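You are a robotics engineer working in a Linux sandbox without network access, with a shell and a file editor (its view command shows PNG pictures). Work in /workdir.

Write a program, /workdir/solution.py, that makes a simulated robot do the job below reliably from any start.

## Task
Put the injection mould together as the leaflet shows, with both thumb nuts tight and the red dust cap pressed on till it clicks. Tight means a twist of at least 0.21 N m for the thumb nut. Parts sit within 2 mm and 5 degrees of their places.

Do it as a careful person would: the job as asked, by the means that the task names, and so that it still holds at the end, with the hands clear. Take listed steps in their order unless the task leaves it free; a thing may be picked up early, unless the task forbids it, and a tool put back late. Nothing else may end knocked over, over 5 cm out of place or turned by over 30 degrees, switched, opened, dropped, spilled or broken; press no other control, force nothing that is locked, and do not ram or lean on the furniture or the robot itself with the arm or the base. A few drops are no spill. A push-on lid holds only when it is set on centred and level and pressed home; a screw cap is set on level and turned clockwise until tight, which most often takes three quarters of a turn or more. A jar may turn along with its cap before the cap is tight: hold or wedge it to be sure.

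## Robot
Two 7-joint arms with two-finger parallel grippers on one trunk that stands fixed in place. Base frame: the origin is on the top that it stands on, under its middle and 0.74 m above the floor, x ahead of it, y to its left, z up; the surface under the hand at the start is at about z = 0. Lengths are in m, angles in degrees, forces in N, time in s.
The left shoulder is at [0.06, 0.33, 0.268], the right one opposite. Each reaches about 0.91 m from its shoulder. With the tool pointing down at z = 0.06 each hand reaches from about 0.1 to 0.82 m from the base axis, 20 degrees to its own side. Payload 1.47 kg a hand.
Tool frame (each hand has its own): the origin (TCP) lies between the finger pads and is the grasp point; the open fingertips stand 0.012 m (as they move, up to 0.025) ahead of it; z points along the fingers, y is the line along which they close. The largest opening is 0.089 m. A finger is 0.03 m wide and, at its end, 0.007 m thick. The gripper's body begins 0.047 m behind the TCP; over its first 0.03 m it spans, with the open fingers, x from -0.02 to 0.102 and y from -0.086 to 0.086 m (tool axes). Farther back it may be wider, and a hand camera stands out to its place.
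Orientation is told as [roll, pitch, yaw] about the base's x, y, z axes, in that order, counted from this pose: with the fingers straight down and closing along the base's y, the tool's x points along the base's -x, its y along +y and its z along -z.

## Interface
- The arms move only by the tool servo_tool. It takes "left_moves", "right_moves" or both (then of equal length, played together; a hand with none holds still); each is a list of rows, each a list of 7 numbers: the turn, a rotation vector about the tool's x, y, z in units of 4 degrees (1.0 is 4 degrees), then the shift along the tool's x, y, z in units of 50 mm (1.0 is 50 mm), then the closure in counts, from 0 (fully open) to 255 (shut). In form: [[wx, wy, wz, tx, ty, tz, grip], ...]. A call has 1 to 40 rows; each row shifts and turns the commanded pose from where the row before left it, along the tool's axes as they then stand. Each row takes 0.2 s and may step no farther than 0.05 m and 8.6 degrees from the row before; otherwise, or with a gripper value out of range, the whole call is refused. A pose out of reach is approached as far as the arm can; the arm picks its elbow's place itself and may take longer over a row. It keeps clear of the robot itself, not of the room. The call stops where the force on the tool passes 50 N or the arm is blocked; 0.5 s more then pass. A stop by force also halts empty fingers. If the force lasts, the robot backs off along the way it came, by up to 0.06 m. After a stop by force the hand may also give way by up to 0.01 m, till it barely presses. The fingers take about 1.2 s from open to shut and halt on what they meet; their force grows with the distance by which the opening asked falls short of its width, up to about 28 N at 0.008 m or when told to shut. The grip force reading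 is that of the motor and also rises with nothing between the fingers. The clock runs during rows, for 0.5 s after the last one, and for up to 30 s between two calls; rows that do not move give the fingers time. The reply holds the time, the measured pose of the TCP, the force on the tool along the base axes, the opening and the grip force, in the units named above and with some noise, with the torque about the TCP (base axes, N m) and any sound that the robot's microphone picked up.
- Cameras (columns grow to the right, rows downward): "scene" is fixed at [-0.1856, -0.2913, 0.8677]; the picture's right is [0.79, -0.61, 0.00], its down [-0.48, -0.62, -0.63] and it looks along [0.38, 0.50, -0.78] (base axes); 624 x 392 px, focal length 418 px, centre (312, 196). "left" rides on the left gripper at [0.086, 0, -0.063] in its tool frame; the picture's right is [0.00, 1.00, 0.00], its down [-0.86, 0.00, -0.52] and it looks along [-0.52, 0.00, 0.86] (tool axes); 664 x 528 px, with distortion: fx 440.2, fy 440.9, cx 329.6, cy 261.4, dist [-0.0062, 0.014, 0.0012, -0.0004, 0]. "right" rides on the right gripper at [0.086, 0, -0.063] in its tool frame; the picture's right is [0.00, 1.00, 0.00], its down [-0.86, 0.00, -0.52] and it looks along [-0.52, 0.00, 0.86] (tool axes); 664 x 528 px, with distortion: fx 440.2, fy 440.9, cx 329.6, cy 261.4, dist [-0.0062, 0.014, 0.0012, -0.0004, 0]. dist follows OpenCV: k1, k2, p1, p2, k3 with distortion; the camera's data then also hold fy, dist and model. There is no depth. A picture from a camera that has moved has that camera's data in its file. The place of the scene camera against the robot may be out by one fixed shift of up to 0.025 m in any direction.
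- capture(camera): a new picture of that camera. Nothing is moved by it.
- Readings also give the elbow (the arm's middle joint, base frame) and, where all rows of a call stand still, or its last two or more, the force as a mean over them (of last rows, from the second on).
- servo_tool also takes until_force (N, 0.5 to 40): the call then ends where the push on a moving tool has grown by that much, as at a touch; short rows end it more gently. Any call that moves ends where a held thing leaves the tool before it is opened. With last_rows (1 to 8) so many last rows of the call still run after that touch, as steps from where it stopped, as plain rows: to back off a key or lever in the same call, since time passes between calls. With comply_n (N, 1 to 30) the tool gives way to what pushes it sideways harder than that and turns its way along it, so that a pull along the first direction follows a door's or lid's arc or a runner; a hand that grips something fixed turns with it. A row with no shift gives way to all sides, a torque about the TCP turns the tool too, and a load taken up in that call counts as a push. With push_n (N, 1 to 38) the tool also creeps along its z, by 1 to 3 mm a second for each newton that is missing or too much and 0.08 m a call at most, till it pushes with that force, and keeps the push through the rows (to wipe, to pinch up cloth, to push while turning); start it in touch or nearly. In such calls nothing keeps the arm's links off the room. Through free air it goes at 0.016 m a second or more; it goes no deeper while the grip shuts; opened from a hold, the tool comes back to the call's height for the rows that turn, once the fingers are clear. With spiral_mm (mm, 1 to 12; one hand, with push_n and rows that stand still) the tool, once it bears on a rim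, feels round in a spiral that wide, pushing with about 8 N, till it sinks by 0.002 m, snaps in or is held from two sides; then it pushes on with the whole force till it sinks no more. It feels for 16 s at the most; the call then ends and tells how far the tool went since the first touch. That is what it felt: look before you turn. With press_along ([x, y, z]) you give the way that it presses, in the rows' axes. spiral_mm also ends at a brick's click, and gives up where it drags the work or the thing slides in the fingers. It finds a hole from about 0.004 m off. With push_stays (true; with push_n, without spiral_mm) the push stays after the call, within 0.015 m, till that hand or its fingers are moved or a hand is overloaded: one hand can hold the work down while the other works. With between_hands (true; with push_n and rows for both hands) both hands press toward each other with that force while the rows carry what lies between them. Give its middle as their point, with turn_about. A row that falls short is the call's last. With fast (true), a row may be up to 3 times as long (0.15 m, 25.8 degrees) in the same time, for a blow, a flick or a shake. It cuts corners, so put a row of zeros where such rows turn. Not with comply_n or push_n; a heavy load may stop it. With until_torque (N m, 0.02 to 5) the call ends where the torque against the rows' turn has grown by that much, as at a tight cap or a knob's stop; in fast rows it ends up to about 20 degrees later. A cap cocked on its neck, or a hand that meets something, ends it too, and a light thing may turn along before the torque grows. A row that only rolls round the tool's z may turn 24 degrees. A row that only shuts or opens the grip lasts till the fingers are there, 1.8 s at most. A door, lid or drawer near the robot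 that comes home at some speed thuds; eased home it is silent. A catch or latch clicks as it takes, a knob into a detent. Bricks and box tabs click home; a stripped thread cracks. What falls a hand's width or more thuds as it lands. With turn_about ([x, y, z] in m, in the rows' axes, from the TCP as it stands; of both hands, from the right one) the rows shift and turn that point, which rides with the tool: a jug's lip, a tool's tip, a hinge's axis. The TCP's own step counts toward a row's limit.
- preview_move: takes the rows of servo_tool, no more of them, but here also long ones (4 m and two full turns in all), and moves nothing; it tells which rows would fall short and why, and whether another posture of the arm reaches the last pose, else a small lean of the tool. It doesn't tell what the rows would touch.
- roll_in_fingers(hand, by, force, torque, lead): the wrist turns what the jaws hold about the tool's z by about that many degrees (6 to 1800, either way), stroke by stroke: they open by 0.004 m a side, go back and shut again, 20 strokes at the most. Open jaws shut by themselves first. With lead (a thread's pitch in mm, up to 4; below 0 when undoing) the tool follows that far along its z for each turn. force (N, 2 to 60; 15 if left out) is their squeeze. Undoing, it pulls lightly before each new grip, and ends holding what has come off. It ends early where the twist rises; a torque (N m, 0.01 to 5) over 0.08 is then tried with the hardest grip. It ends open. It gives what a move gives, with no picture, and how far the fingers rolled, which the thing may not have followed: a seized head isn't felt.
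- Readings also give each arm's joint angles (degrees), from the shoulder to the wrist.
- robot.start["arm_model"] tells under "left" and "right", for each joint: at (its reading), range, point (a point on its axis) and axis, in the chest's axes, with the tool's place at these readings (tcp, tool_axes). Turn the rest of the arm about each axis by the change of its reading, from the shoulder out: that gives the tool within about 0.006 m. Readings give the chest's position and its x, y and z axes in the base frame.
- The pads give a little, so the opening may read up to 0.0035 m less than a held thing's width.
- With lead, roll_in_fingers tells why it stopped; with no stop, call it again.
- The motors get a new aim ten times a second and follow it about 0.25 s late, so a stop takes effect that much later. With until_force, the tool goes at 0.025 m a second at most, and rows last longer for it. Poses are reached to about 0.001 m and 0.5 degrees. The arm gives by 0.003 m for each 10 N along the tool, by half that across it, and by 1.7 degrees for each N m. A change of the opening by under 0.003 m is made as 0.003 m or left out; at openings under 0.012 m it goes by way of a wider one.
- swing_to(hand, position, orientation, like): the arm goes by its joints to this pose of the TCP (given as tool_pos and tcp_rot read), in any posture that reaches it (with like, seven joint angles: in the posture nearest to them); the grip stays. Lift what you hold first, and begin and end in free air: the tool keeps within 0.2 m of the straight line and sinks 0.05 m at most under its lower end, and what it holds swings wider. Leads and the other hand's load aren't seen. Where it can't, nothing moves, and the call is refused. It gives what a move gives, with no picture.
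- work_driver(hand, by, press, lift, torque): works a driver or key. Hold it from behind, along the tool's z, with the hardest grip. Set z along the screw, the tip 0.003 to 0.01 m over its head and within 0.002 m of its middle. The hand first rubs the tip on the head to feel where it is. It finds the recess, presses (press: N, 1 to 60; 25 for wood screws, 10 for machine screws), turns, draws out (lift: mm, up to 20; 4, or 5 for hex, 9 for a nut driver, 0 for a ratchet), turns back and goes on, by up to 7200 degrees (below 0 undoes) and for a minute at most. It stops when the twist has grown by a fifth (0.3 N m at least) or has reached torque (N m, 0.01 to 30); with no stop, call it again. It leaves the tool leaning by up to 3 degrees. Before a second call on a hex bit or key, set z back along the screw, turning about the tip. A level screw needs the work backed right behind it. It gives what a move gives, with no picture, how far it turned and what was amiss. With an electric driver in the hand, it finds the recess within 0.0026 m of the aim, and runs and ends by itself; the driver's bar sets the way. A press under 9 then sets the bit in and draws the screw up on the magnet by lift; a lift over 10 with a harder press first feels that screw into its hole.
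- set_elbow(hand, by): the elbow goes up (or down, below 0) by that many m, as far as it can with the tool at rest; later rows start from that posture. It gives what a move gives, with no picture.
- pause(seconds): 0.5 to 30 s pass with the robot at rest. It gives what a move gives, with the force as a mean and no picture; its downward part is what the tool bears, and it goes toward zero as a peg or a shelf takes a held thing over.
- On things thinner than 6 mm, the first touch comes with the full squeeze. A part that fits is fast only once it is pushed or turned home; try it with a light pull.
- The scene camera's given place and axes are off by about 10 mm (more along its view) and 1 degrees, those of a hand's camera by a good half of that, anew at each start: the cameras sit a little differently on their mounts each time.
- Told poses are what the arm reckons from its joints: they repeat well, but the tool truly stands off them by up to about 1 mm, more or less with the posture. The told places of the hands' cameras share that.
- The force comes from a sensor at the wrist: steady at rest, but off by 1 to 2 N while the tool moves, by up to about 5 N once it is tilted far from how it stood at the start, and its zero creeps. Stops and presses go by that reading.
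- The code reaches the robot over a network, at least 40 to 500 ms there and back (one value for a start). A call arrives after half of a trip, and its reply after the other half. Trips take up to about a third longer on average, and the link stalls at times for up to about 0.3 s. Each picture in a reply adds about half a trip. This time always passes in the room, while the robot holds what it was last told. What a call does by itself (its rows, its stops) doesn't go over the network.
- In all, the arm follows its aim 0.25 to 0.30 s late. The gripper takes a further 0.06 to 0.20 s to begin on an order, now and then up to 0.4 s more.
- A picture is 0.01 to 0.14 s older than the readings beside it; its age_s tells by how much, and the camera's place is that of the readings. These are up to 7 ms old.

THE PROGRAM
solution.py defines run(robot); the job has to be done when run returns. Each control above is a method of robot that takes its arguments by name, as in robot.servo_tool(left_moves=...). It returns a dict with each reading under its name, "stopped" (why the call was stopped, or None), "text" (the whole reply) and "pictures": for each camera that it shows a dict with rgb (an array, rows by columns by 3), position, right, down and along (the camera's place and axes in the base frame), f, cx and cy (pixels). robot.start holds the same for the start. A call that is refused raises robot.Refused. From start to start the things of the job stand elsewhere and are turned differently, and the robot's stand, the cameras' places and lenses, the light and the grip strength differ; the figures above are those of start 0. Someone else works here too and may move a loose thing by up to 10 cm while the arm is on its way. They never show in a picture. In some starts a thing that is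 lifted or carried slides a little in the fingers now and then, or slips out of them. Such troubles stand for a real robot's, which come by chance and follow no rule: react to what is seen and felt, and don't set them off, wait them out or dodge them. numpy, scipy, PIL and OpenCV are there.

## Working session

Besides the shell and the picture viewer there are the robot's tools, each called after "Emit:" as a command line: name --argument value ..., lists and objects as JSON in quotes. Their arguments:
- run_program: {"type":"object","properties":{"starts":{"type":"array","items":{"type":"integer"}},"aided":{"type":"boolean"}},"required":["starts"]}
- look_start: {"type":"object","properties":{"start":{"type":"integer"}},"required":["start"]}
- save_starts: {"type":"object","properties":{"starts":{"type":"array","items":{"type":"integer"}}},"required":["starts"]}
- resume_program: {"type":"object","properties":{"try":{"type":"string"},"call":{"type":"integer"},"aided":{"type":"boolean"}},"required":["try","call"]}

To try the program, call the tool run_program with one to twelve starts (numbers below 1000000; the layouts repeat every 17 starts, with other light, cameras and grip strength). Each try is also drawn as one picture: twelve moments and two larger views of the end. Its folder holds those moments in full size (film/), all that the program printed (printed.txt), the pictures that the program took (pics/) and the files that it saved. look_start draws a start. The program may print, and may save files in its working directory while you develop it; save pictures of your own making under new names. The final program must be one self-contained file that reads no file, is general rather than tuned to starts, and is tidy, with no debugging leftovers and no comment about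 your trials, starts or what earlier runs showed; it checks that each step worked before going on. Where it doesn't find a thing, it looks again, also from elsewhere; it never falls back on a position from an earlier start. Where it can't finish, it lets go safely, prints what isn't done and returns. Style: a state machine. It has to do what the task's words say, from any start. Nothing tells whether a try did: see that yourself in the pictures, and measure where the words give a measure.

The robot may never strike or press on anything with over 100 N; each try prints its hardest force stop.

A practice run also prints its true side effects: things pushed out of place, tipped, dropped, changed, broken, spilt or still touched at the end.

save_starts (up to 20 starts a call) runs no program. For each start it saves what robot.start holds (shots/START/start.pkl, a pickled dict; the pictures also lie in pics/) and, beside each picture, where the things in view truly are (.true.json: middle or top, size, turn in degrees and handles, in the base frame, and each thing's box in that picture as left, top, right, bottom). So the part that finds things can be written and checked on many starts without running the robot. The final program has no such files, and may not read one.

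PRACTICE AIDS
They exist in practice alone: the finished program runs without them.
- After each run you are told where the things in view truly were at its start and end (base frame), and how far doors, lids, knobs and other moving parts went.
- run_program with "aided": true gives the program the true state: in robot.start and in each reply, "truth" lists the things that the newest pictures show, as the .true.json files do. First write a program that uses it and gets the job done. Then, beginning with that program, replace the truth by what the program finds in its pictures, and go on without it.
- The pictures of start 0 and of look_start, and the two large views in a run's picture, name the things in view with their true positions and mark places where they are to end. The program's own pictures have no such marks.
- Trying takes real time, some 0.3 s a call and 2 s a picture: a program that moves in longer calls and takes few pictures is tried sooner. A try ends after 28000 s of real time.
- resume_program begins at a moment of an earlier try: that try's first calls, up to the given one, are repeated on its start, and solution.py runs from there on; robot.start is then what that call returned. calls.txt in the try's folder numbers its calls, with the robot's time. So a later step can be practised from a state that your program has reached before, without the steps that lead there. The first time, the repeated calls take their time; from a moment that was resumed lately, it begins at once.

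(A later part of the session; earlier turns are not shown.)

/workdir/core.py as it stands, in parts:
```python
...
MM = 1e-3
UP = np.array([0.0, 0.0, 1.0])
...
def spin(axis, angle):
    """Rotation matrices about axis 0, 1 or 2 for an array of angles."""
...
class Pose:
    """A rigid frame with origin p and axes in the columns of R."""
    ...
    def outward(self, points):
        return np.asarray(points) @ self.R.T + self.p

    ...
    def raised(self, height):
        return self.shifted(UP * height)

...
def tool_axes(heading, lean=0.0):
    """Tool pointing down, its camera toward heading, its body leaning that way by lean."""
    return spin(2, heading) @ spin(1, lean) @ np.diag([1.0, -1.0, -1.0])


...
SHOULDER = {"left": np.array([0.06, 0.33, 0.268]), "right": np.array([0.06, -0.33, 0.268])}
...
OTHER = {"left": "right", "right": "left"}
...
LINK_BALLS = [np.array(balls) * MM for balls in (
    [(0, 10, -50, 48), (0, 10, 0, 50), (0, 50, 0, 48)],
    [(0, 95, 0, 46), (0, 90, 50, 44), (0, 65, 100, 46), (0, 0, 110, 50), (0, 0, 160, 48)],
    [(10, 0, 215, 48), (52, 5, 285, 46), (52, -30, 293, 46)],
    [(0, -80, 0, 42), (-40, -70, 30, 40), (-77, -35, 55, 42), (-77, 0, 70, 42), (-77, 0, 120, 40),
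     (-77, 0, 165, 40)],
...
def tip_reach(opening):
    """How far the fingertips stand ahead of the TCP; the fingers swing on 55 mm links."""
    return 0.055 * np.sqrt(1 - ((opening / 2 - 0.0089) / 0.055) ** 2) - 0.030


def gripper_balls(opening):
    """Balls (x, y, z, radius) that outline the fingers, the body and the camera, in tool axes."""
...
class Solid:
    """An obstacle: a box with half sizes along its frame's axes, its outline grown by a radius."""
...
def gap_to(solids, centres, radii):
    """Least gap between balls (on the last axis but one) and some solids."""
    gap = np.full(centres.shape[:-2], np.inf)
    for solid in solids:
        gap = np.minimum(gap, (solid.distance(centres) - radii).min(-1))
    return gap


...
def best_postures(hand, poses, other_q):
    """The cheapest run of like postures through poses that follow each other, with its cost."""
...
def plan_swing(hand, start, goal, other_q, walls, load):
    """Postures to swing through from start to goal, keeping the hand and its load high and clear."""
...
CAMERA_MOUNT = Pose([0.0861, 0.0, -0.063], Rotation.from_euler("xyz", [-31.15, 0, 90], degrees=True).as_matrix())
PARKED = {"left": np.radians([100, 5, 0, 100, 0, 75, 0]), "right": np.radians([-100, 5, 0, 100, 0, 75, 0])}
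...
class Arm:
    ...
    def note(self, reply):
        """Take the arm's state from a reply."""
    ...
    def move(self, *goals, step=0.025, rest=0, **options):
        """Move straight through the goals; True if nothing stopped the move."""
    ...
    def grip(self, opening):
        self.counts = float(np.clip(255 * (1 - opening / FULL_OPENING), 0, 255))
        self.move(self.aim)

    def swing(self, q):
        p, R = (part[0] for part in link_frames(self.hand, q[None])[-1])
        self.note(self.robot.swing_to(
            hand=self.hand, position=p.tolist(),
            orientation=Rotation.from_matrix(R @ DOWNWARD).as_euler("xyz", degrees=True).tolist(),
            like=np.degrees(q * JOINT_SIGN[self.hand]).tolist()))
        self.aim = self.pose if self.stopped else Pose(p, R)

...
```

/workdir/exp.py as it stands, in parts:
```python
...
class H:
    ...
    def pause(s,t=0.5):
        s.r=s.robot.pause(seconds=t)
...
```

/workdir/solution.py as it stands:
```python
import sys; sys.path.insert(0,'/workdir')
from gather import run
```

View /workdir/tmp/m.png

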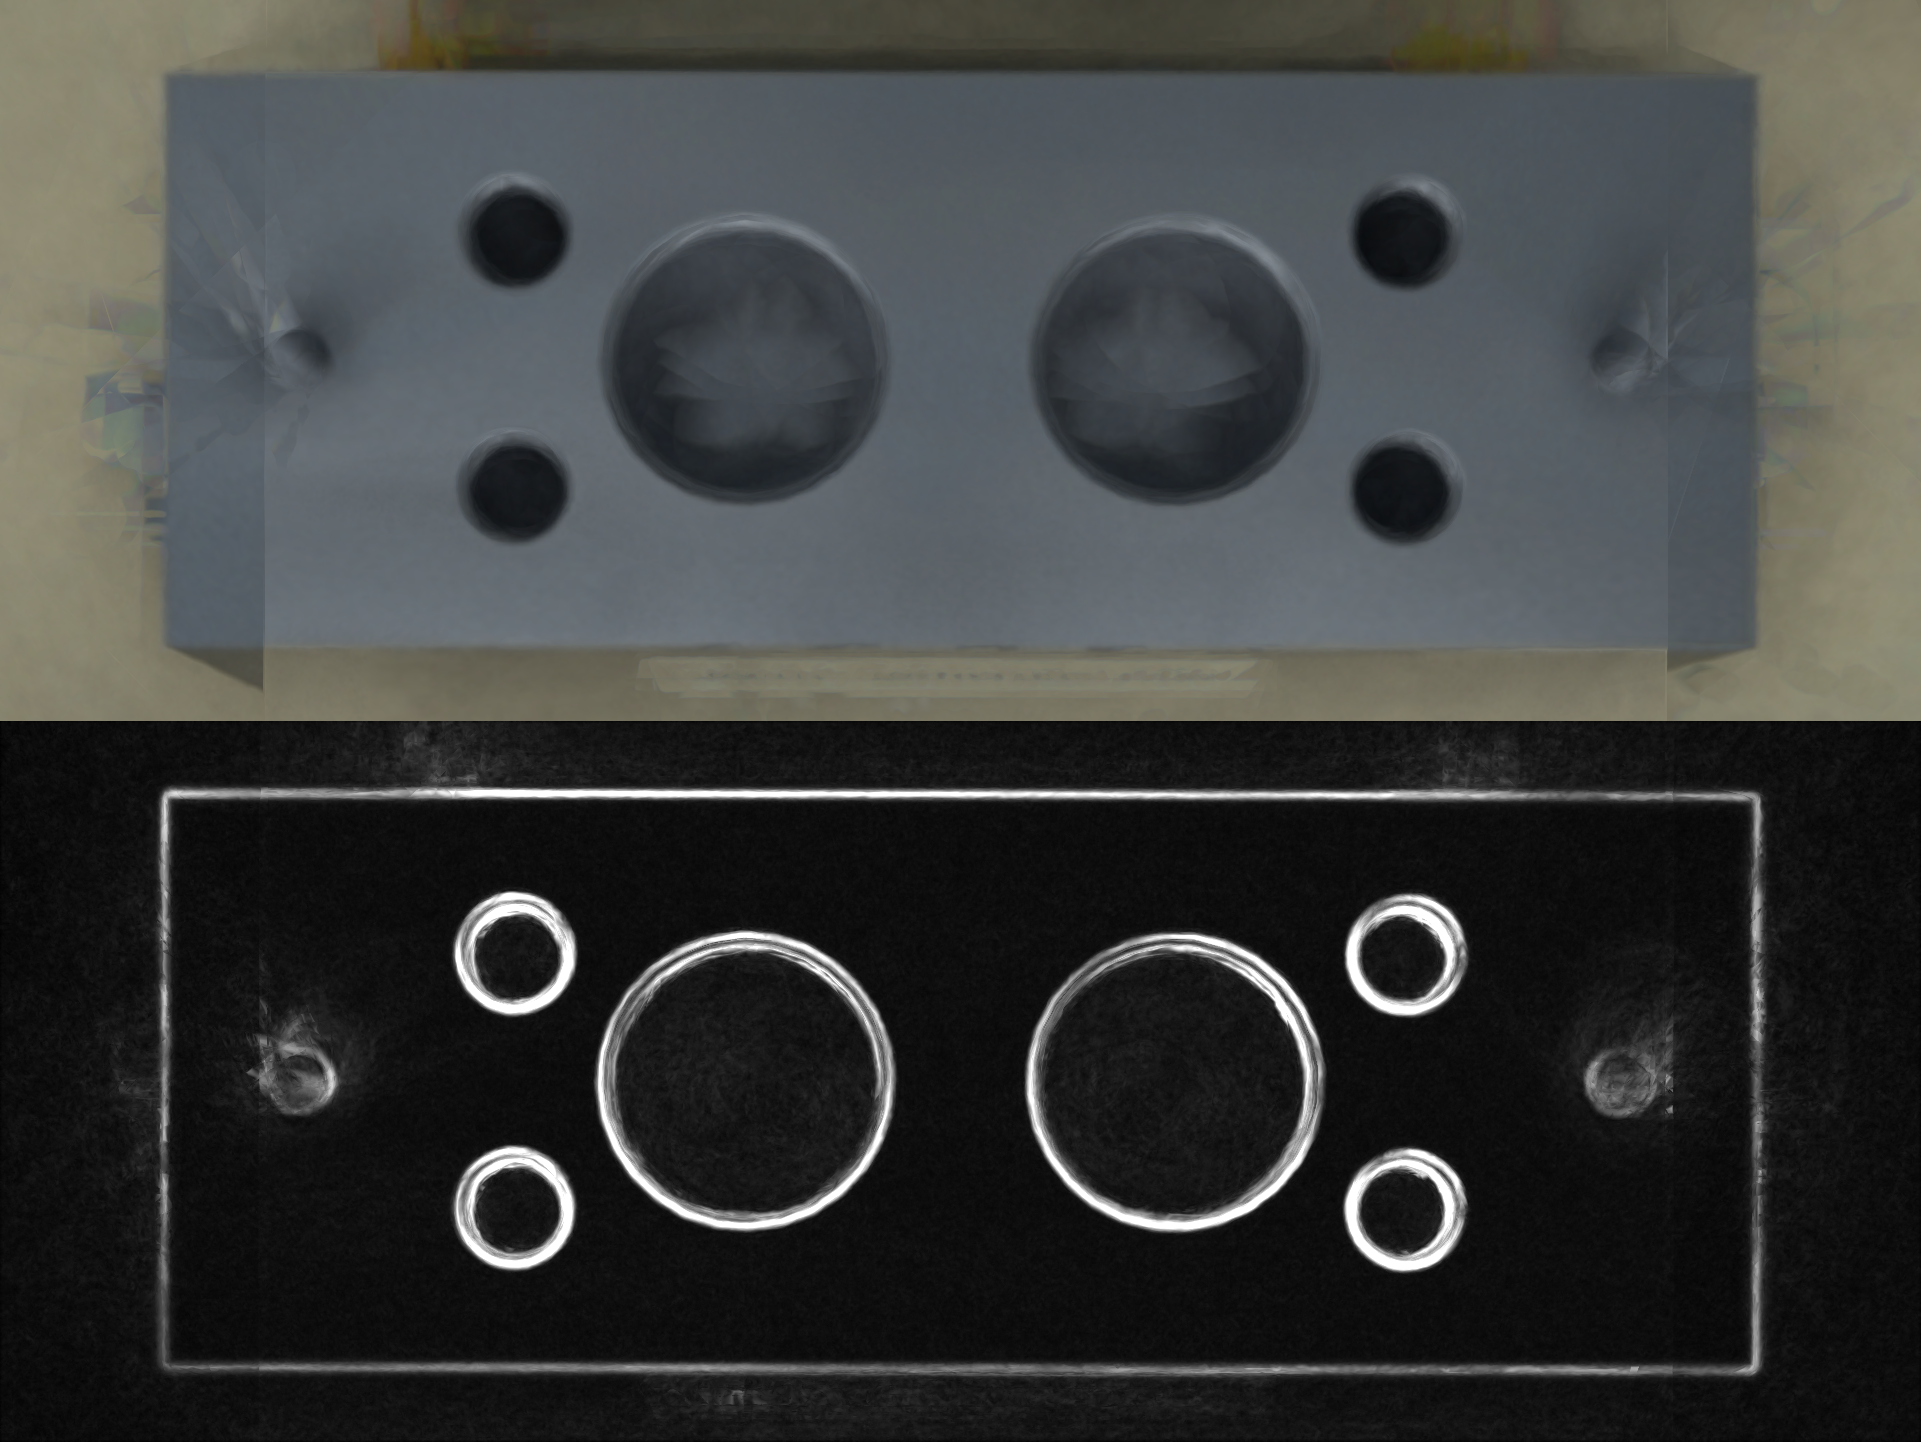

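```bash
cd /workdir && cat > dev.py <<'E'
import sys,time,pickle; sys.path.insert(0,'/workdir')
from core import *
np.set_printoptions(suppress=True,precision=1,linewidth=170)
class Spy:
    def __init__(s,robot): s.r=robot;s.start=robot.start;s.Refused=robot.Refused;s.truth=robot.start.get('truth');s.n=0
    def __getattr__(s,n):
        def f(**kw):
            s.n+=1
            r=getattr(s.r,n)(**kw)
            if n=='capture': s.truth=r.get('truth')
            s.last=r
            return r
        return f
class Dev:
    def __init__(s,robot):
        s.robot=Spy(robot);s.arms={h:Arm(s.robot,h) for h in('left','right')}
        s.walls=[Solid(Pose([0.75,0,0]),[0.3,2,0.25])];s.recs=[];s.known=[]
    def go(s,h,q):
        a=s.arms[h]
        path=plan_swing(h,a.q,q,s.arms[OTHER[h]].q,s.walls,np.zeros((0,4)))
        if path is None: print('NOPATH',h,np.degrees(a.q),np.degrees(q));return False
        for w in path:
            q0=a.q
            try: a.swing(w)
            except s.robot.Refused as e: print('REFUSED',h,np.degrees(q0),np.degrees(w),e);return False
            if np.abs(a.q-w).max()>0.1 or a.stopped: print('  dev',h,np.degrees(w),np.degrees(a.q-w),a.stopped)
        return True
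    def snap(s,h,tag,**extra):
        a=s.arms[h];a.note(s.robot.pause(seconds=0.5));o=s.arms[OTHER[h]];o.note(s.robot.last)
        pic=s.robot.capture(camera=h)['pictures'][h]
        s.recs.append(dict(pic,hand=h,p=a.pose.p,R=a.pose.R,q=a.q,opening=a.opening,tag=tag,truth=s.robot.truth,op=o.pose.p,oR=o.pose.R,**extra))
        for t in s.robot.truth or []:
            if tag=='survey' and not any(k['name']==t['name'] and np.hypot(*(np.array(k['centre'][:2])-t['centre'][:2]))<0.003 for k in s.known): s.known.append(t)
    def reach(s,h,poses): return best_postures(h,poses,s.arms[OTHER[h]].q)
    def goto(s,h,*poses):
        qs,c=s.reach(h,poses)
        if qs is None: print('unreachable',h,poses[0].p);return False
        return s.go(h,qs[0])
    def park(s,h):
        if np.abs(s.arms[h].q-PARKED[h]).max()>0.3: s.go(h,PARKED[h])
    def survey(s):
        for h in('left','right'): s.park(h)
        for h,sg in(('left',1),('right',-1)):
            for hd,ys in((90,(0.6,0.36,0.12)),(-90,(-0.05,0.2,0.45))):
                for y in ys:
                    if s.goto(h,Pose([0.33,sg*y,0.28],tool_axes(np.radians(sg*hd)))): s.snap(h,'survey')
            s.park(h)
        pb=[k for k in s.known if k['name']=='pillar block'][0]['centre'];s.base=np.array([pb[0]+0.02,pb[1]-0.285,0])
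        s.walls=[]
        for lf in [k for k in s.known if 'leaflet' in k['name']]:
            R=spin(2,np.radians(lf['yaw']+90));foot=np.array([*lf['centre'][:2],0])-R[:,0]*0.0965
            R=R@spin(1,np.radians(30));s.walls.append(Solid(Pose(foot+R@[0.1,0,0.15],R),[0.1,0.21,0.16]))
    def save(s): pickle.dump(dict(recs=s.recs,known=s.known,base=s.base),open('data.pkl','wb'));print('\n'*60)
E
cat > asm0.py <<'E'
from dev import *
# name, width, tip height above foot, seats (x,y,entry z of the foot)
STEPS=[('core insert',24,22,[(0,27,30),(0,-27,30)]),('core pin',8,31,[(0,27,45),(0,-27,45)]),
('guide pillar',12,29,[(16,56,30),(-16,56,30),(16,-56,30),(-16,-56,30)]),('cavity plate',58,4,[(0,0,72)]),
('thumb nut',28,7,[(0,83,70),(0,-83,70)]),('sprue bush',22,27,[(0,0,50)]),('locating ring',38,2,[(0,0,74)]),('dust cap',28,3,[(0,0,74)])]
def run(robot):
    d=Dev(robot);d.survey()
    try: work(d)
    finally: d.save()
def work(d):
    for h in('left','right'):
        for hd,z in((0,0.15),(90,0.15),(180,0.15),(270,0.15),(45,0.22),(225,0.22)):
            if d.goto(h,Pose(d.base+UP*z,tool_axes(np.radians(hd)))): d.snap(h,'calib')
        d.park(h)
    for name,w,tip,seats in STEPS:
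        parts=[k for k in d.known if k['name']==name]
        for i,(k,seat) in enumerate(zip(parts,seats)):
            foot=np.array([*k['centre'][:2],k['foot_top_z'][0]]);up=tip*MM+tip_reach(w*MM)
            best=[]
            for h in('left','right'):
                for hd in(range(0,360,20) if name!='cavity plate' else (k['yaw'],k['yaw']+180)):
                    ps=[Pose(foot+UP*z,tool_axes(np.radians(hd))) for z in(0.15,0.09,up)]
                    g=min(gap_to(d.walls,p.outward(LINK_BALLS[-1][:,:3]),LINK_BALLS[-1][:,3]) for p in ps)
                    if g<0.012: continue
                    qs,c=best_postures(h,ps,PARKED[OTHER[h]])
                    others=[Solid(Pose(o['centre'],spin(2,np.radians(o['yaw']))),np.array(o['size'])/2) for o in d.known if o is not k and 'leaflet' not in o['name']]+[Solid(Pose(d.base),[.036,.1,.03])]
                    B=gripper_balls(w*MM+0.014);g=gap_to(others,ps[-1].outward(B[:,:3]),B[:,3])
                    if qs is not None and np.isfinite(c): best.append((c+0.3*np.linalg.norm(foot-SHOULDER[h])+100*max(0,0.006-g),h,hd,qs,ps))
            c,h,hd,qs,ps=min(best,key=lambda b:b[0]);a=d.arms[h];o=OTHER[h]
            print('==',d.robot.n,name,h,hd,'%.2f'%c,foot*1e3)
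            d.park(o);d.go(h,qs[0]);a.grip(w*MM+0.014);d.snap(h,'hover '+name)
            a.move(ps[0].raised(-0.06));d.snap(h,'close '+name)
            a.move(ps[-1],until_force=8);print(' down',a.stopped,(a.pose.p-ps[-1].p)*1e3)
            a.grip(0);print(' grip',a.opening*1e3,a.force,d.robot.last[h+'_grip_force']);d.snap(h,'gripped '+name)
            a.move(ps[0]);d.snap(h,'lifted '+name);print(' lifted',a.force,a.moment*100)
            if i==0:
                sg=1 if h=='left' else -1
                at=np.array([0.3,0,0.27]);d.goto(h,Pose(at+UP*0.03,tool_axes(np.radians(sg*90))))
                R=tool_axes(np.radians(-sg*90),np.radians(59));cam=at+[0,-sg*(0.16 if w<50 else 0.25),-0.012]
                d.goto(o,Pose(cam-R@CAMERA_MOUNT.p,R));d.snap(o,'side '+name)
                d.goto(h,Pose(at+[0,sg*0.02,0],tool_axes(np.radians(sg*90),np.radians(60))));d.snap(o,'under '+name)
                d.park(o)
            tgt=d.base+np.array(seat)*MM
            best=[]
            for hd in(90,270):
                ps=[Pose([*tgt[:2],z],tool_axes(np.radians(hd))) for z in(0.16,tgt[2]+up+0.008,tgt[2]+up-0.045)]
                qs,c=d.reach(h,ps)
                if qs is not None: best.append((c,qs,ps))
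            c,qs,ps=min(best,key=lambda b:b[0]);d.go(h,qs[0]);d.snap(h,'over '+name)
            a.move(ps[1]);d.snap(h,'near '+name);f0=a.force
            a.move(ps[2],until_force=5,step=0.005);print(' touch',a.stopped,'foot',(a.pose.p-UP*up-d.base)*1e3,a.force-f0);d.snap(h,'touch '+name)
            if name=='thumb nut':
                for j in range(4):
                    r=d.robot.roll_in_fingers(hand=h,by=1800,force=20,torque=0.3,lead=1.25);a.note(r);print(r['text'][:900])
                    d.snap(h,'rolled '+name);print([t for t in d.robot.truth if t['name']==name])
                    if 'twist' in r['text'] or r['stopped']: break
                a.aim=a.pose
            else:
                a.move(a.aim,rest=10,push_n=30 if name=='dust cap' else 12);print(' push',a.stopped,'foot',(a.pose.p-UP*up-d.base)*1e3,a.force-f0,a.text[:700]);a.aim=Pose(a.pose.p,a.aim.R)
            a.grip(w*MM+0.012);d.snap(h,'released '+name);a.move(ps[1].raised(0.03));d.snap(h,'placed '+name);a.move(ps[0])
            print([(np.round((t['centre']-d.base)*1e3),t['foot_top_z'],t['tilt']) for t in d.robot.truth if t['name']==name])
    for hd in (0,90,180,270): 
        if d.goto(h,Pose(d.base+UP*0.17,tool_axes(np.radians(hd)))): d.snap(h,'final')
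    d.park(h)
E
echo "import sys; sys.path.insert(0,'/workdir')
from asm0 import run" > solution.py; python3 -c "import asm0"
```

```text
(no output)
```

Emit:
run_program --starts '[6]' --aided true

```text
start 6: the program ran to its end; ended at 1363 s after 685 calls; force stops 0; side effects: none; picture: runs/006_start6/film.png
truly, at the start (base frame, m): guide pillar middle [0.17, 0.264, 0.021], turned 170.0 degrees; guide pillar middle [0.185, 0.012, 0.021], turned 135.0 degrees; guide pillar middle [0.149, 0.004, 0.021], turned 39.0 degrees; guide pillar middle [0.484, 0.177, 0.021], turned 124.0 degrees; core insert middle [0.338, 0.171, 0.016], turned 129.0 degrees; core pin middle [0.33, -0.32, 0.027], turned -111.0 degrees; core insert middle [0.5, 0.118, 0.016], turned -178.0 degrees; core pin middle [0.315, -0.361, 0.027], turned -111.0 degrees; cavity plate middle [0.368, -0.073, 0.01], turned -90.0 degrees; sprue bush middle [0.344, -0.244, 0.02], turned 58.0 degrees; locating ring middle [0.459, -0.409, 0.005], turned 112.0 degrees; dust cap middle [0.439, -0.136, 0.006], turned -52.0 degrees; thumb nut middle [0.231, -0.209, 0.009], turned -70.0 degrees; thumb nut middle [0.358, -0.505, 0.009], turned -103.0 degrees; mould leaflet middle [0.6, -0.146, 0.133], turned -90.0 degrees; pillar block middle [0.26, 0.205, 0.008], turned -90.0 degrees
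truly, at the end (base frame, m): cavity plate middle [0.281, -0.079, 0.04], turned 90.0 degrees; locating ring middle [0.281, -0.079, 0.055], turned -41.0 degrees; dust cap middle [0.281, -0.079, 0.067], turned 160.0 degrees; thumb nut middle [0.28, 0.003, 0.059], turned 53.0 degrees; thumb nut middle [0.28, -0.163, 0.059], turned 57.0 degrees; new impeller middle [0.06, 0.555, 0.007], turned -90.0 degrees
ht [-11.2  -5.9  -0.  137.2   0.   48.7 -71.2] [ 7.1 -0.  -7.1  0.  -0.9 -0.1  0.6] None
 down None [-0.5 -0.6  0.1]
 grip 37.8 [ 0.3  0.  -0.1] 26.6
 lifted [-0.3 -0.2 -0.9] [ 0. -3.  0.]
 touch stopped in row 9 (right hand): the force on the tool changed by as much as was asked; the commanded pose now lies on the row's line, as far along as the tool got foot [ 0.5  0.4 49.9] [0.2 1.8 0.3]
 push None foot [ 0.8  1.3 48.3] [-1.6 -1.6 12.5] time_s: 1264.9
left_tool_pos: [-0.0273, 0.8265, 0.2946]
left_tcp_rot: [-0.1, 0.0, -79.9]
left_contact_force: [0.1, 0.4, -0.4]
left_mean force: [-0.01, 0.32, -0.49]
left_moment: [-0.06, 0.01, 0.0]
left_opening: 0.039
left_grip_force: 0.1
left_joint angles: [-97.3, 4.9, -2.8, 100.2, 0.2, 74.9, 0.0]
left_elbow: [0.048, 0.4059, 0.5553]
right_tool_pos: [0.2808, -0.0787, 0.0744]
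right_tcp_rot: [0.0, -0.1, 90.3]
right_contact_force: [-1.2, -1.6, 11.7]
right_mean force: [-1.27, -1.41, 11.1]
right_moment: [-0.09, 0.16, 0.04]
right_opening: 0.0371
right_grip_force: 26.4
right_joint angles: [46.6, -9.0, 2.1, 155.9, 0.6, 33.1, 137.9]
right_elbow: [0.0629, -0.3239, 0.5661]
right joints allow a turn about
[(array([ 0., -0., 55.]), [0.05, 0.06], 0)]
== 630 dust cap right 60 0.25 [ 439. -136.    0.]
  dev right [ 27.1  -2.4  -0.  133.3   0.   49.1 -32.9] [ 6.5 -0.1 -6.4  0.1 -0.3 -0.1  0.1] None
 down None [-0.4 -0.4  0.2]
 grip 27.5 [ 0.  -0.3  0. ] 27.6
 lifted [ 0.2 -0.3 -0.6] [2. 5. 0.]
 touch stopped in row 6 (right hand): the force on the tool changed by as much as was asked; the commanded pose now lies on the row's line, as far along as the tool got foot [ 0.7  0.7 61.6] [ 0.1  0.6 -0.7]
 push None foot [ 1.2  1.9 57.3] [-8.2 -7.2 29. ] time_s: 1329.3
left_tool_pos: [-0.0277, 0.8265, 0.2947]
left_tcp_rot: [-0.1, 0.0, -80.1]
left_contact_force: [-0.1, 0.3, -0.1]
left_mean force: [0.11, 0.38, -0.36]
left_moment: [-0.04, -0.01, -0.01]
left_opening: 0.039
left_grip_force: 0.0
left_joint angles: [-97.4, 4.9, -2.7, 100.2, 0.2, 74.9, -0.2]
left_elbow: [0.0479, 0.406, 0.556]
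right_tool_pos: [0.2812, -0.0781, 0.0851]
right_tcp_rot: [0.0, -0.1, 90.0]
right_contact_force: [-8.3, -7.4, 28.6]
right_mean force: [-7.36, -7.0, 25.6]
right_moment: [-0.19, 0.27, -0.07]
right_opening: 0.0275
right_grip_force: 27.9
right_joint angles: [46.4, -10.7, 2.4, 155.3, 0.8, 35.4, 138.1]
right_elbow: [0.0559, -0.3308, 0.5659]
right joints allow a turn a
[(array([ 1.,  1., 67.]), [0.061, 0.073], 0)]
```

```bash
cd /workdir && grep -v -E '^(left|right)_|^  dev|^$|joints allow|^chest' runs/006_start6/printed.txt | cut -c1-260 | sed 's/the force on the tool changed by as much as was asked; the commanded pose now lies on the row.s line, as far along as the tool got/FORCE/'
```

```text
== 92 core insert left 40 0.23 [338. 171.   0.]
 down None [-0.8  0.9 -0.3]
 grip 25.3 [0.7 0.  0. ] 27.8
 lifted [ 0.3  0.  -1.8] [ 1.  3. -1.]
 touch stopped in row 7 (left hand): FORCE foot [-0.8 27.  14. ] [-0.3 -0.5  0.3]
 push None foot [-0.6 26.6 13.9] [-2.9  3.2 12.5] time_s: 220.0
[(array([ 0., 27., 28.]), [0.012, 0.044], 0), (array([220., 198.,  16.]), [0.0, 0.032], 0)]
== 135 core insert left 60 0.24 [500. 118.   0.]
 down None [-0.2  0.   0.1]
 grip 25.0 [ 0.5 -0.1  0.3] 27.4
 lifted [ 0.2 -0.2 -2. ] [ 3.  3. -1.]
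 touch stopped in row 8 (left hand): FORCE foot [ -0.8 -26.8  13. ] [ 0.2 -0.3  0.3]
 push None foot [ -0.7 -27.3  12.9] [-2.5  4.9 12.9] time_s: 260.3
[(array([ 0., 27., 28.]), [0.012, 0.044], 0), (array([  0., -27.,  28.]), [0.012, 0.044], 0)]
== 166 core pin right 0 0.22 [ 330. -320.    5.]
 down None [-0.1 -0.2  0.2]
 grip 8.0 [0.2 0.  0.4] 28.5
 lifted [ 0.   0.2 -0.1] [-5.  1.  0.]
 touch stopped in row 4 (right hand): FORCE foot [ 0.4 26.9 41.6] [0.  0.  0.5]
 push None foot [ 0.3 27.2 13.2] [-3.8 -4.2 11.6] time_s: 335.9
[(array([ 0., 27., 34.]), [0.012, 0.056], 0), (array([  34., -281.,   27.]), [0.005, 0.049], 0)]
== 214 core pin right 40 0.22 [ 315. -361.    5.]
 down None [-0.3 -0.2  0. ]
 grip 8.0 [ 0.3 -0.2  0.2] 27.8
 lifted [ 0.2 -0.1 -0.7] [1. 4. 0.]
 touch stopped in row 11 (right hand): FORCE foot [  0.6 -26.1  13.4] [-0.3 -0.3  0.6]
 push None foot [  0.9 -26.4  13.4] [-3.  -2.5 12.5] time_s: 374.6
[(array([ 0., 27., 34.]), [0.012, 0.056], 0), (array([  0., -27.,  34.]), [0.012, 0.056], 0)]
== 245 guide pillar left 200 1.68 [170. 264.   0.]
 down None [ 0.2 -0.1  0.5]
 grip 12.200000000000001 [-0.2 -0.2  0.1] 28.2
 lifted [ 0.1  0.1 -0.5] [-2.  2. -1.]
REFUSED left [ -92.9  -47.3   34.3  163.2 -151.9  -61.9 -102.2] [ -73.4  -30.5   17.1  141.3  -76.     6.2 -123.1] it found no way there; nothing moved
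 touch stopped in row 3 (left hand): FORCE foot [16.5 55.7 30.1] [ 0.   0.  -0.1]
 push None foot [15.6 55.7 13.5] [-4.9  4.6 10.8] time_s: 448.6
[(array([16., 56., 33.]), [0.012, 0.054], 0), (array([-95.,  92.,  21.]), [0.0, 0.042], 0), (array([-131.,   84.,   21.]), [0.0, 0.042], 0), (array([204., 257.,  21.]), [0.0, 0.042], 0)]
== 292 guide pillar left 160 0.22 [185.  12.   0.]
 down None [ 0.2 -0.4 -0.2]
 grip 12.200000000000001 [ 0.  -0.2 -0.1] 28.1
 lifted [ 0.1 -0.1 -0.8] [ 1.  3. -1.]
 touch stopped in row 4 (left hand): FORCE foot [-16.3  54.8  27.9] [-0.1 -0.1  0.1]
 push None foot [-16.5  54.8  11.1] [-4.2  3.  12.1] time_s: 491.3
[(array([16., 56., 33.]), [0.012, 0.054], 0), (array([-16.,  56.,  33.]), [0.012, 0.054], 0), (array([-131.,   84.,   21.]), [0.0, 0.042], 0), (array([204., 257.,  21.]), [0.0, 0.042], 0)]
== 323 guide pillar right 300 0.22 [149.   4.   0.]
 down None [ 0.  -0.1 -0. ]
 grip 12.200000000000001 [ 0.2 -0.3 -0.5] 27.8
 lifted [-0.1  0.1 -0.9] [-2. -2.  1.]
 touch stopped in row 4 (right hand): FORCE foot [ 15.4 -55.6  26.8] [ 0.3 -0.1  0.3]
 push None foot [ 16.5 -55.2  11. ] [-2.5 -3.  11.7] time_s: 545.1
[(array([16., 56., 33.]), [0.012, 0.054], 0), (array([-16.,  56.,  33.]), [0.012, 0.054], 0), (array([ 16., -56.,  33.]), [0.012, 0.054], 0), (array([204., 257.,  21.]), [0.0, 0.042], 0)]
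== 362 guide pillar left 60 0.23 [484. 177.   0.]
 down None [ 0.   0.7 -0.3]
 grip 12.200000000000001 [0.1 0.1 0.3] 28.1
 lifted [ 0.1  0.4 -0.7] [-5.  3.  0.]
 touch stopped in row 8 (left hand): FORCE foot [-16.6 -56.6  12.3] [-0.3 -0.7  0.5]
 push None foot [-16.5 -57.5  11.8] [-2.8  3.1 11.4] time_s: 599.2
[(array([16., 56., 33.]), [0.012, 0.054], 0), (array([-16.,  56.,  33.]), [0.012, 0.054], 0), (array([ 16., -56.,  33.]), [0.012, 0.054], 0), (array([-16., -56.,  33.]), [0.012, 0.054], 0)]
== 399 cavity plate right 90.0 0.64 [368. -73.   0.]
 down None [ 0.2 -0.4 -0.1]
 grip 57.9 [-1.1 -0.5  1.9] 27.6
 lifted [-0.1 -0.5 -4.9] [ 7. -1.  0.]
 touch stopped in row 11 (right hand): FORCE foot [ 0.2 -0.2 33.7] [-0.1 -0.1  2.2]
 push None foot [ 0.9  0.8 33.5] [-1.3 -1.4 10.9] time_s: 678.7
[(array([ 1.,  1., 40.]), [0.03, 0.05], 0)]
== 448 thumb nut left 20 0.26 [ 231. -209.    0.]
 down None [ 0.  -0.3  0.2]
 grip 28.2 [0.3 0.4 0.1] 28.2
 lifted [ 0.1  0.1 -0.8] [-2.  3. -1.]
 touch stopped in row 4 (left hand): FORCE foot [-0.1 83.2 65.6] [ 0.4  0.5 -0.2]
time_s: 814.2
fingers rolled: 1200.0
strokes: 7
[{'name': 'thumb nut', 'centre': [0.28, 0.003, 0.063], 'size': [0.028, 0.028, 0.018], 'yaw': -98.0, 'tilt': 0, 'foot_top_z': [0.054, 0.072]}, {'name': 'thumb nut', 'centre': [0.358, -0.505, 0.009], 'size': [0.028, 0.028, 0.018], 'yaw': -103.0, 'tilt': 0, 'foot
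time_s: 876.8
fingers rolled: 900.0
strokes: 6
[{'name': 'thumb nut', 'centre': [0.28, 0.003, 0.06], 'size': [0.028, 0.028, 0.018], 'yaw': 82.0, 'tilt': 0, 'foot_top_z': [0.051, 0.069]}, {'name': 'thumb nut', 'centre': [0.358, -0.505, 0.009], 'size': [0.028, 0.028, 0.018], 'yaw': -103.0, 'tilt': 0, 'foot_t
time_s: 924.7
fingers rolled: 402.0
strokes: 5
stopped: the twist at the wrist rose to the torque asked for
[{'name': 'thumb nut', 'centre': [0.28, 0.003, 0.059], 'size': [0.028, 0.028, 0.018], 'yaw': 53.0, 'tilt': 0, 'foot_top_z': [0.05, 0.068]}, {'name': 'thumb nut', 'centre': [0.358, -0.505, 0.009], 'size': [0.028, 0.028, 0.018], 'yaw': -103.0, 'tilt': 0, 'foot_t
[(array([ 0., 83., 59.]), [0.05, 0.068], 0), (array([  78., -425.,    9.]), [0.0, 0.018], 0)]
== 505 thumb nut right 80 0.24 [ 358. -505.    0.]
 down None [-0.4 -0.6  0.3]
 grip 28.2 [ 0.  -0.5 -0.3] 28.0
 lifted [-0.1 -0.1 -0.7] [-1. -2.  0.]
 touch stopped in row 6 (right hand): FORCE foot [  0.2 -82.7  57.9] [ 0.3 -0.5  0.7]
time_s: 1039.6
fingers rolled: 970.0
strokes: 6
[{'name': 'thumb nut', 'centre': [0.28, 0.003, 0.059], 'size': [0.028, 0.028, 0.018], 'yaw': 53.0, 'tilt': 0, 'foot_top_z': [0.05, 0.068]}, {'name': 'thumb nut', 'centre': [0.28, -0.163, 0.063], 'size': [0.028, 0.028, 0.018], 'yaw': 177.0, 'tilt': 0, 'foot_top
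time_s: 1102.4
fingers rolled: 900.0
strokes: 6
[{'name': 'thumb nut', 'centre': [0.28, 0.003, 0.059], 'size': [0.028, 0.028, 0.018], 'yaw': 53.0, 'tilt': 0, 'foot_top_z': [0.05, 0.068]}, {'name': 'thumb nut', 'centre': [0.28, -0.163, 0.06], 'size': [0.028, 0.028, 0.018], 'yaw': -3.0, 'tilt': 0, 'foot_top_z
time_s: 1140.1
fingers rolled: 300.0
strokes: 4
stopped: the twist at the wrist rose to the torque asked for
[{'name': 'thumb nut', 'centre': [0.28, 0.003, 0.059], 'size': [0.028, 0.028, 0.018], 'yaw': 53.0, 'tilt': 0, 'foot_top_z': [0.05, 0.068]}, {'name': 'thumb nut', 'centre': [0.28, -0.163, 0.059], 'size': [0.028, 0.028, 0.018], 'yaw': 57.0, 'tilt': 0, 'foot_top_
[(array([ 0., 83., 59.]), [0.05, 0.068], 0), (array([  0., -83.,  59.]), [0.05, 0.068], 0)]
== 548 sprue bush right 260 0.22 [ 344. -244.    0.]
 down None [-0.4 -0.3 -0.2]
 grip 22.1 [-0.2 -0.2  0. ] 27.9
 lifted [ 0.2  0.2 -1.2] [-4.  4.  1.]
 touch stopped in row 8 (right hand): FORCE foot [ 0.3 -0.3 30.5] [ 0.6 -0.2  1.4]
 push None foot [ 0.5  0.1 30.4] [-1.7 -5.2 13.2] time_s: 1199.1
[(array([ 0.,  1., 50.]), [0.031, 0.07], 0)]
== 589 locating ring right 60 0.25 [ 459. -409.    0.]
 down None [-0.5 -0.6  0.1]
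 grip 37.8 [ 0.3  0.  -0.1] 26.6
 lifted [-0.3 -0.2 -0.9] [ 0. -3.  0.]
 touch stopped in row 9 (right hand): FORCE foot [ 0.5  0.4 49.9] [0.2 1.8 0.3]
 push None foot [ 0.8  1.3 48.3] [-1.6 -1.6 12.5] time_s: 1264.9
[(array([ 0., -0., 55.]), [0.05, 0.06], 0)]
== 630 dust cap right 60 0.25 [ 439. -136.    0.]
 down None [-0.4 -0.4  0.2]
 grip 27.5 [ 0.  -0.3  0. ] 27.6
 lifted [ 0.2 -0.3 -0.6] [2. 5. 0.]
 touch stopped in row 6 (right hand): FORCE foot [ 0.7  0.7 61.6] [ 0.1  0.6 -0.7]
 push None foot [ 1.2  1.9 57.3] [-8.2 -7.2 29. ] time_s: 1329.3
[(array([ 1.,  1., 67.]), [0.061, 0.073], 0)]
```

View /workdir/runs/006_start6/film.png

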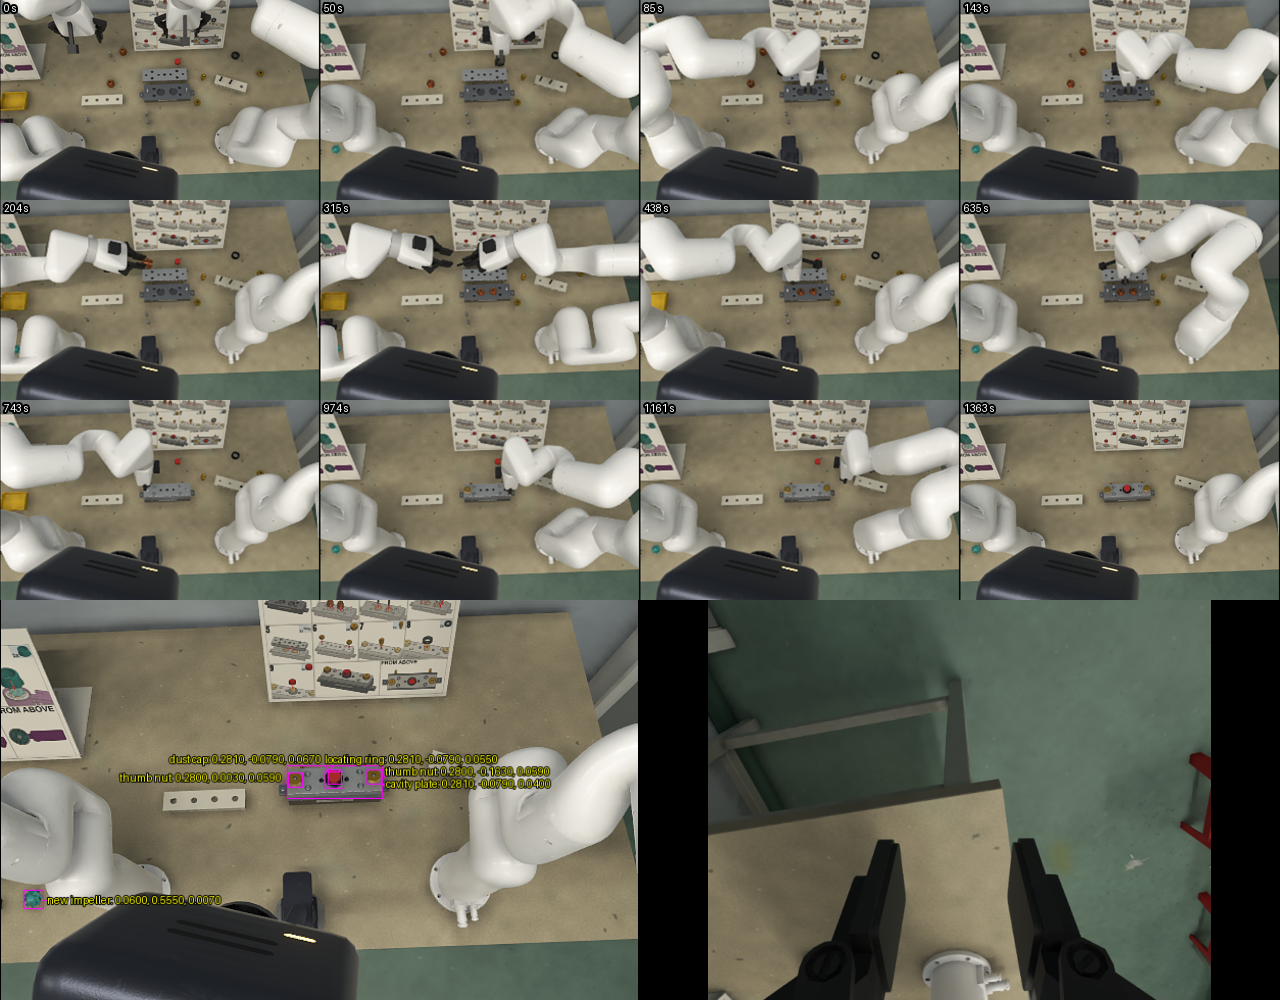

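```bash
cd /workdir && grep -n -A26 'time_s: 924.7' runs/006_start6/printed.txt | cut -c1-400| grep -v -E '^[0-9]+-right_'; tail -22 runs/006_start6/calls.txt | cut -c1-250; python3 -c "
import pickle
d=pickle.load(open('runs/006_start6/data.pkl','rb'))
print([(i,r['tag']) for i,r in enumerate(d['recs']) if r['tag'].split()[0] in('side','under')])
"; ls -la runs/006_start6 runs/006_start6/pics | head -20; du -sh runs/006_start6; df -h /workdir
```

```text
305:time_s: 924.7
306-left_tool_pos: [0.2792, 0.003, 0.0874]
307-left_tcp_rot: [-0.5, -0.6, 164.5]
308-left_contact_force: [0.1, 0.3, -0.5]
309-left_mean force: [0.21, -0.03, -0.46]
310-left_moment: [-0.05, 0.03, -0.01]
311-left_opening: 0.039
312-left_grip_force: 0.0
313-left_joint angles: [29.2, -0.1, 27.0, 142.9, 0.1, 38.0, 40.5]
314-left_elbow: [0.0891, 0.287, 0.5611]
324-chest position: [0.0, 0.0001, 0.268]
325-chest axes: [[1.0, 0.0, 0.0], [0.0, 1.0, 0.0], [0.0, 0.0, 1.0]]
326-fingers rolled: 402.0
327-strokes: 5
328-stopped: the twist at the wrist rose to the torque asked for
329-[{'name': 'thumb nut', 'centre': [0.28, 0.003, 0.059], 'size': [0.028, 0.028, 0.018], 'yaw': 53.0, 'tilt': 0, 'foot_top_z': [0.05, 0.068]}, {'name': 'thumb nut', 'centre': [0.358, -0.505, 0.009], 'size': [0.028, 0.028, 0.018], 'yaw': -103.0, 'tilt': 0, 'foot_top_z': [0.0, 0.018]}]
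330-[(array([ 0., 83., 59.]), [0.05, 0.068], 0), (array([  78., -425.,    9.]), [0.0, 0.018], 0)]
331-== 505 thumb nut right 80 0.24 [ 358. -505.    0.]
663 1329.3 s servo_tool
664 1331.1 s servo_tool
665 1332.4 s pause
666 1332.6 s capture
667 1334.1 s servo_tool
668 1335.3 s pause
669 1335.6 s capture
670 1336.7 s servo_tool
671 1339.4 s swing_to
672 1340.6 s pause
673 1340.8 s capture
674 1343.7 s swing_to
675 1344.9 s pause
676 1345.2 s capture
677 1348.0 s swing_to
678 1349.3 s pause
679 1349.5 s capture
680 1355.8 s swing_to
681 1357.1 s pause
682 1357.3 s capture
683 1360.0 s swing_to
684 1363.0 s swing_to
[(28, 'side core insert'), (29, 'under core insert'), (48, 'side core pin'), (49, 'under core pin'), (68, 'side guide pillar'), (69, 'under guide pillar'), (106, 'side cavity plate'), (107, 'under cavity plate'), (117, 'side thumb nut'), (118, 'under thumb nut'), (143, 'side sprue bush'), (144, 'under sprue bush'), (154, 'side locating ring'), (155, 'under locating ring'), (165, 'side dust cap'), (166, 'under dust cap')]
runs/006_start6:
total 182904
drwxr-xr-x 4 agent agent      4096 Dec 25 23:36 .
drwxr-xr-x 7 agent agent      4096 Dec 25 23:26 ..
-rw-r--r-- 1 agent agent     13988 Jan  1  1970 calls.txt
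-rw-r--r-- 1 agent agent 185679882 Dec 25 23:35 data.pkl
drwxr-xr-x 2 agent agent      4096 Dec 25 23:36 film
-rw-r--r-- 1 agent agent   1527307 Jan  1  1970 film.png
drwxr-xr-x 2 agent agent     16384 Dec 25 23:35 pics
-rw-r--r-- 1 agent agent     24309 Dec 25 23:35 printed.txt
-rw-r--r-- 1 agent agent        63 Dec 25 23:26 solution.py

runs/006_start6/pics:
total 84180
drwxr-xr-x 2 agent agent  16384 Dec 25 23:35 .
drwxr-xr-x 4 agent agent   4096 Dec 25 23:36 ..
-rw-r--r-- 1 agent agent    272 Jan  1  1970 000_left.json
-rw-r--r-- 1 agent agent 538542 Jan  1  1970 000_left.png
-rw-r--r-- 1 agent agent    269 Jan  1  1970 000_right.json
-rw-r--r-- 1 agent agent 462212 Jan  1  1970 000_right.png
264M	runs/006_start6
Filesystem      Size  Used Avail Use% Mounted on
/dev/vda        252G  1.9G   80G   3% /
```

```bash
cd /workdir && cat > t10.py <<'E'
import pickle,cv2,numpy as np
d=pickle.load(open('runs/006_start6/data.pkl','rb'))
ims=[]
for i,r in enumerate(d['recs']):
    if r['tag'].split()[0] in('side','under'):
        im=r['rgb'][::-1,::-1,::-1]
        c=im[264-130:264+130,332-130:332+130] if 'plate' not in r['tag'] else im[264-200:264+200,332-200:332+200]
        c=cv2.resize(c,(440,440),interpolation=cv2.INTER_CUBIC);c=((c/255.)**0.7*255).astype(np.uint8)
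        cv2.putText(c,r['tag'],(5,20),0,0.6,(0,255,255),2);ims.append(c)
cv2.imwrite('tmp/m.png',np.vstack([np.hstack(ims[i:i+4]) for i in range(0,16,4)]))
E
python3 t10.py
```

```text
(no output)
```

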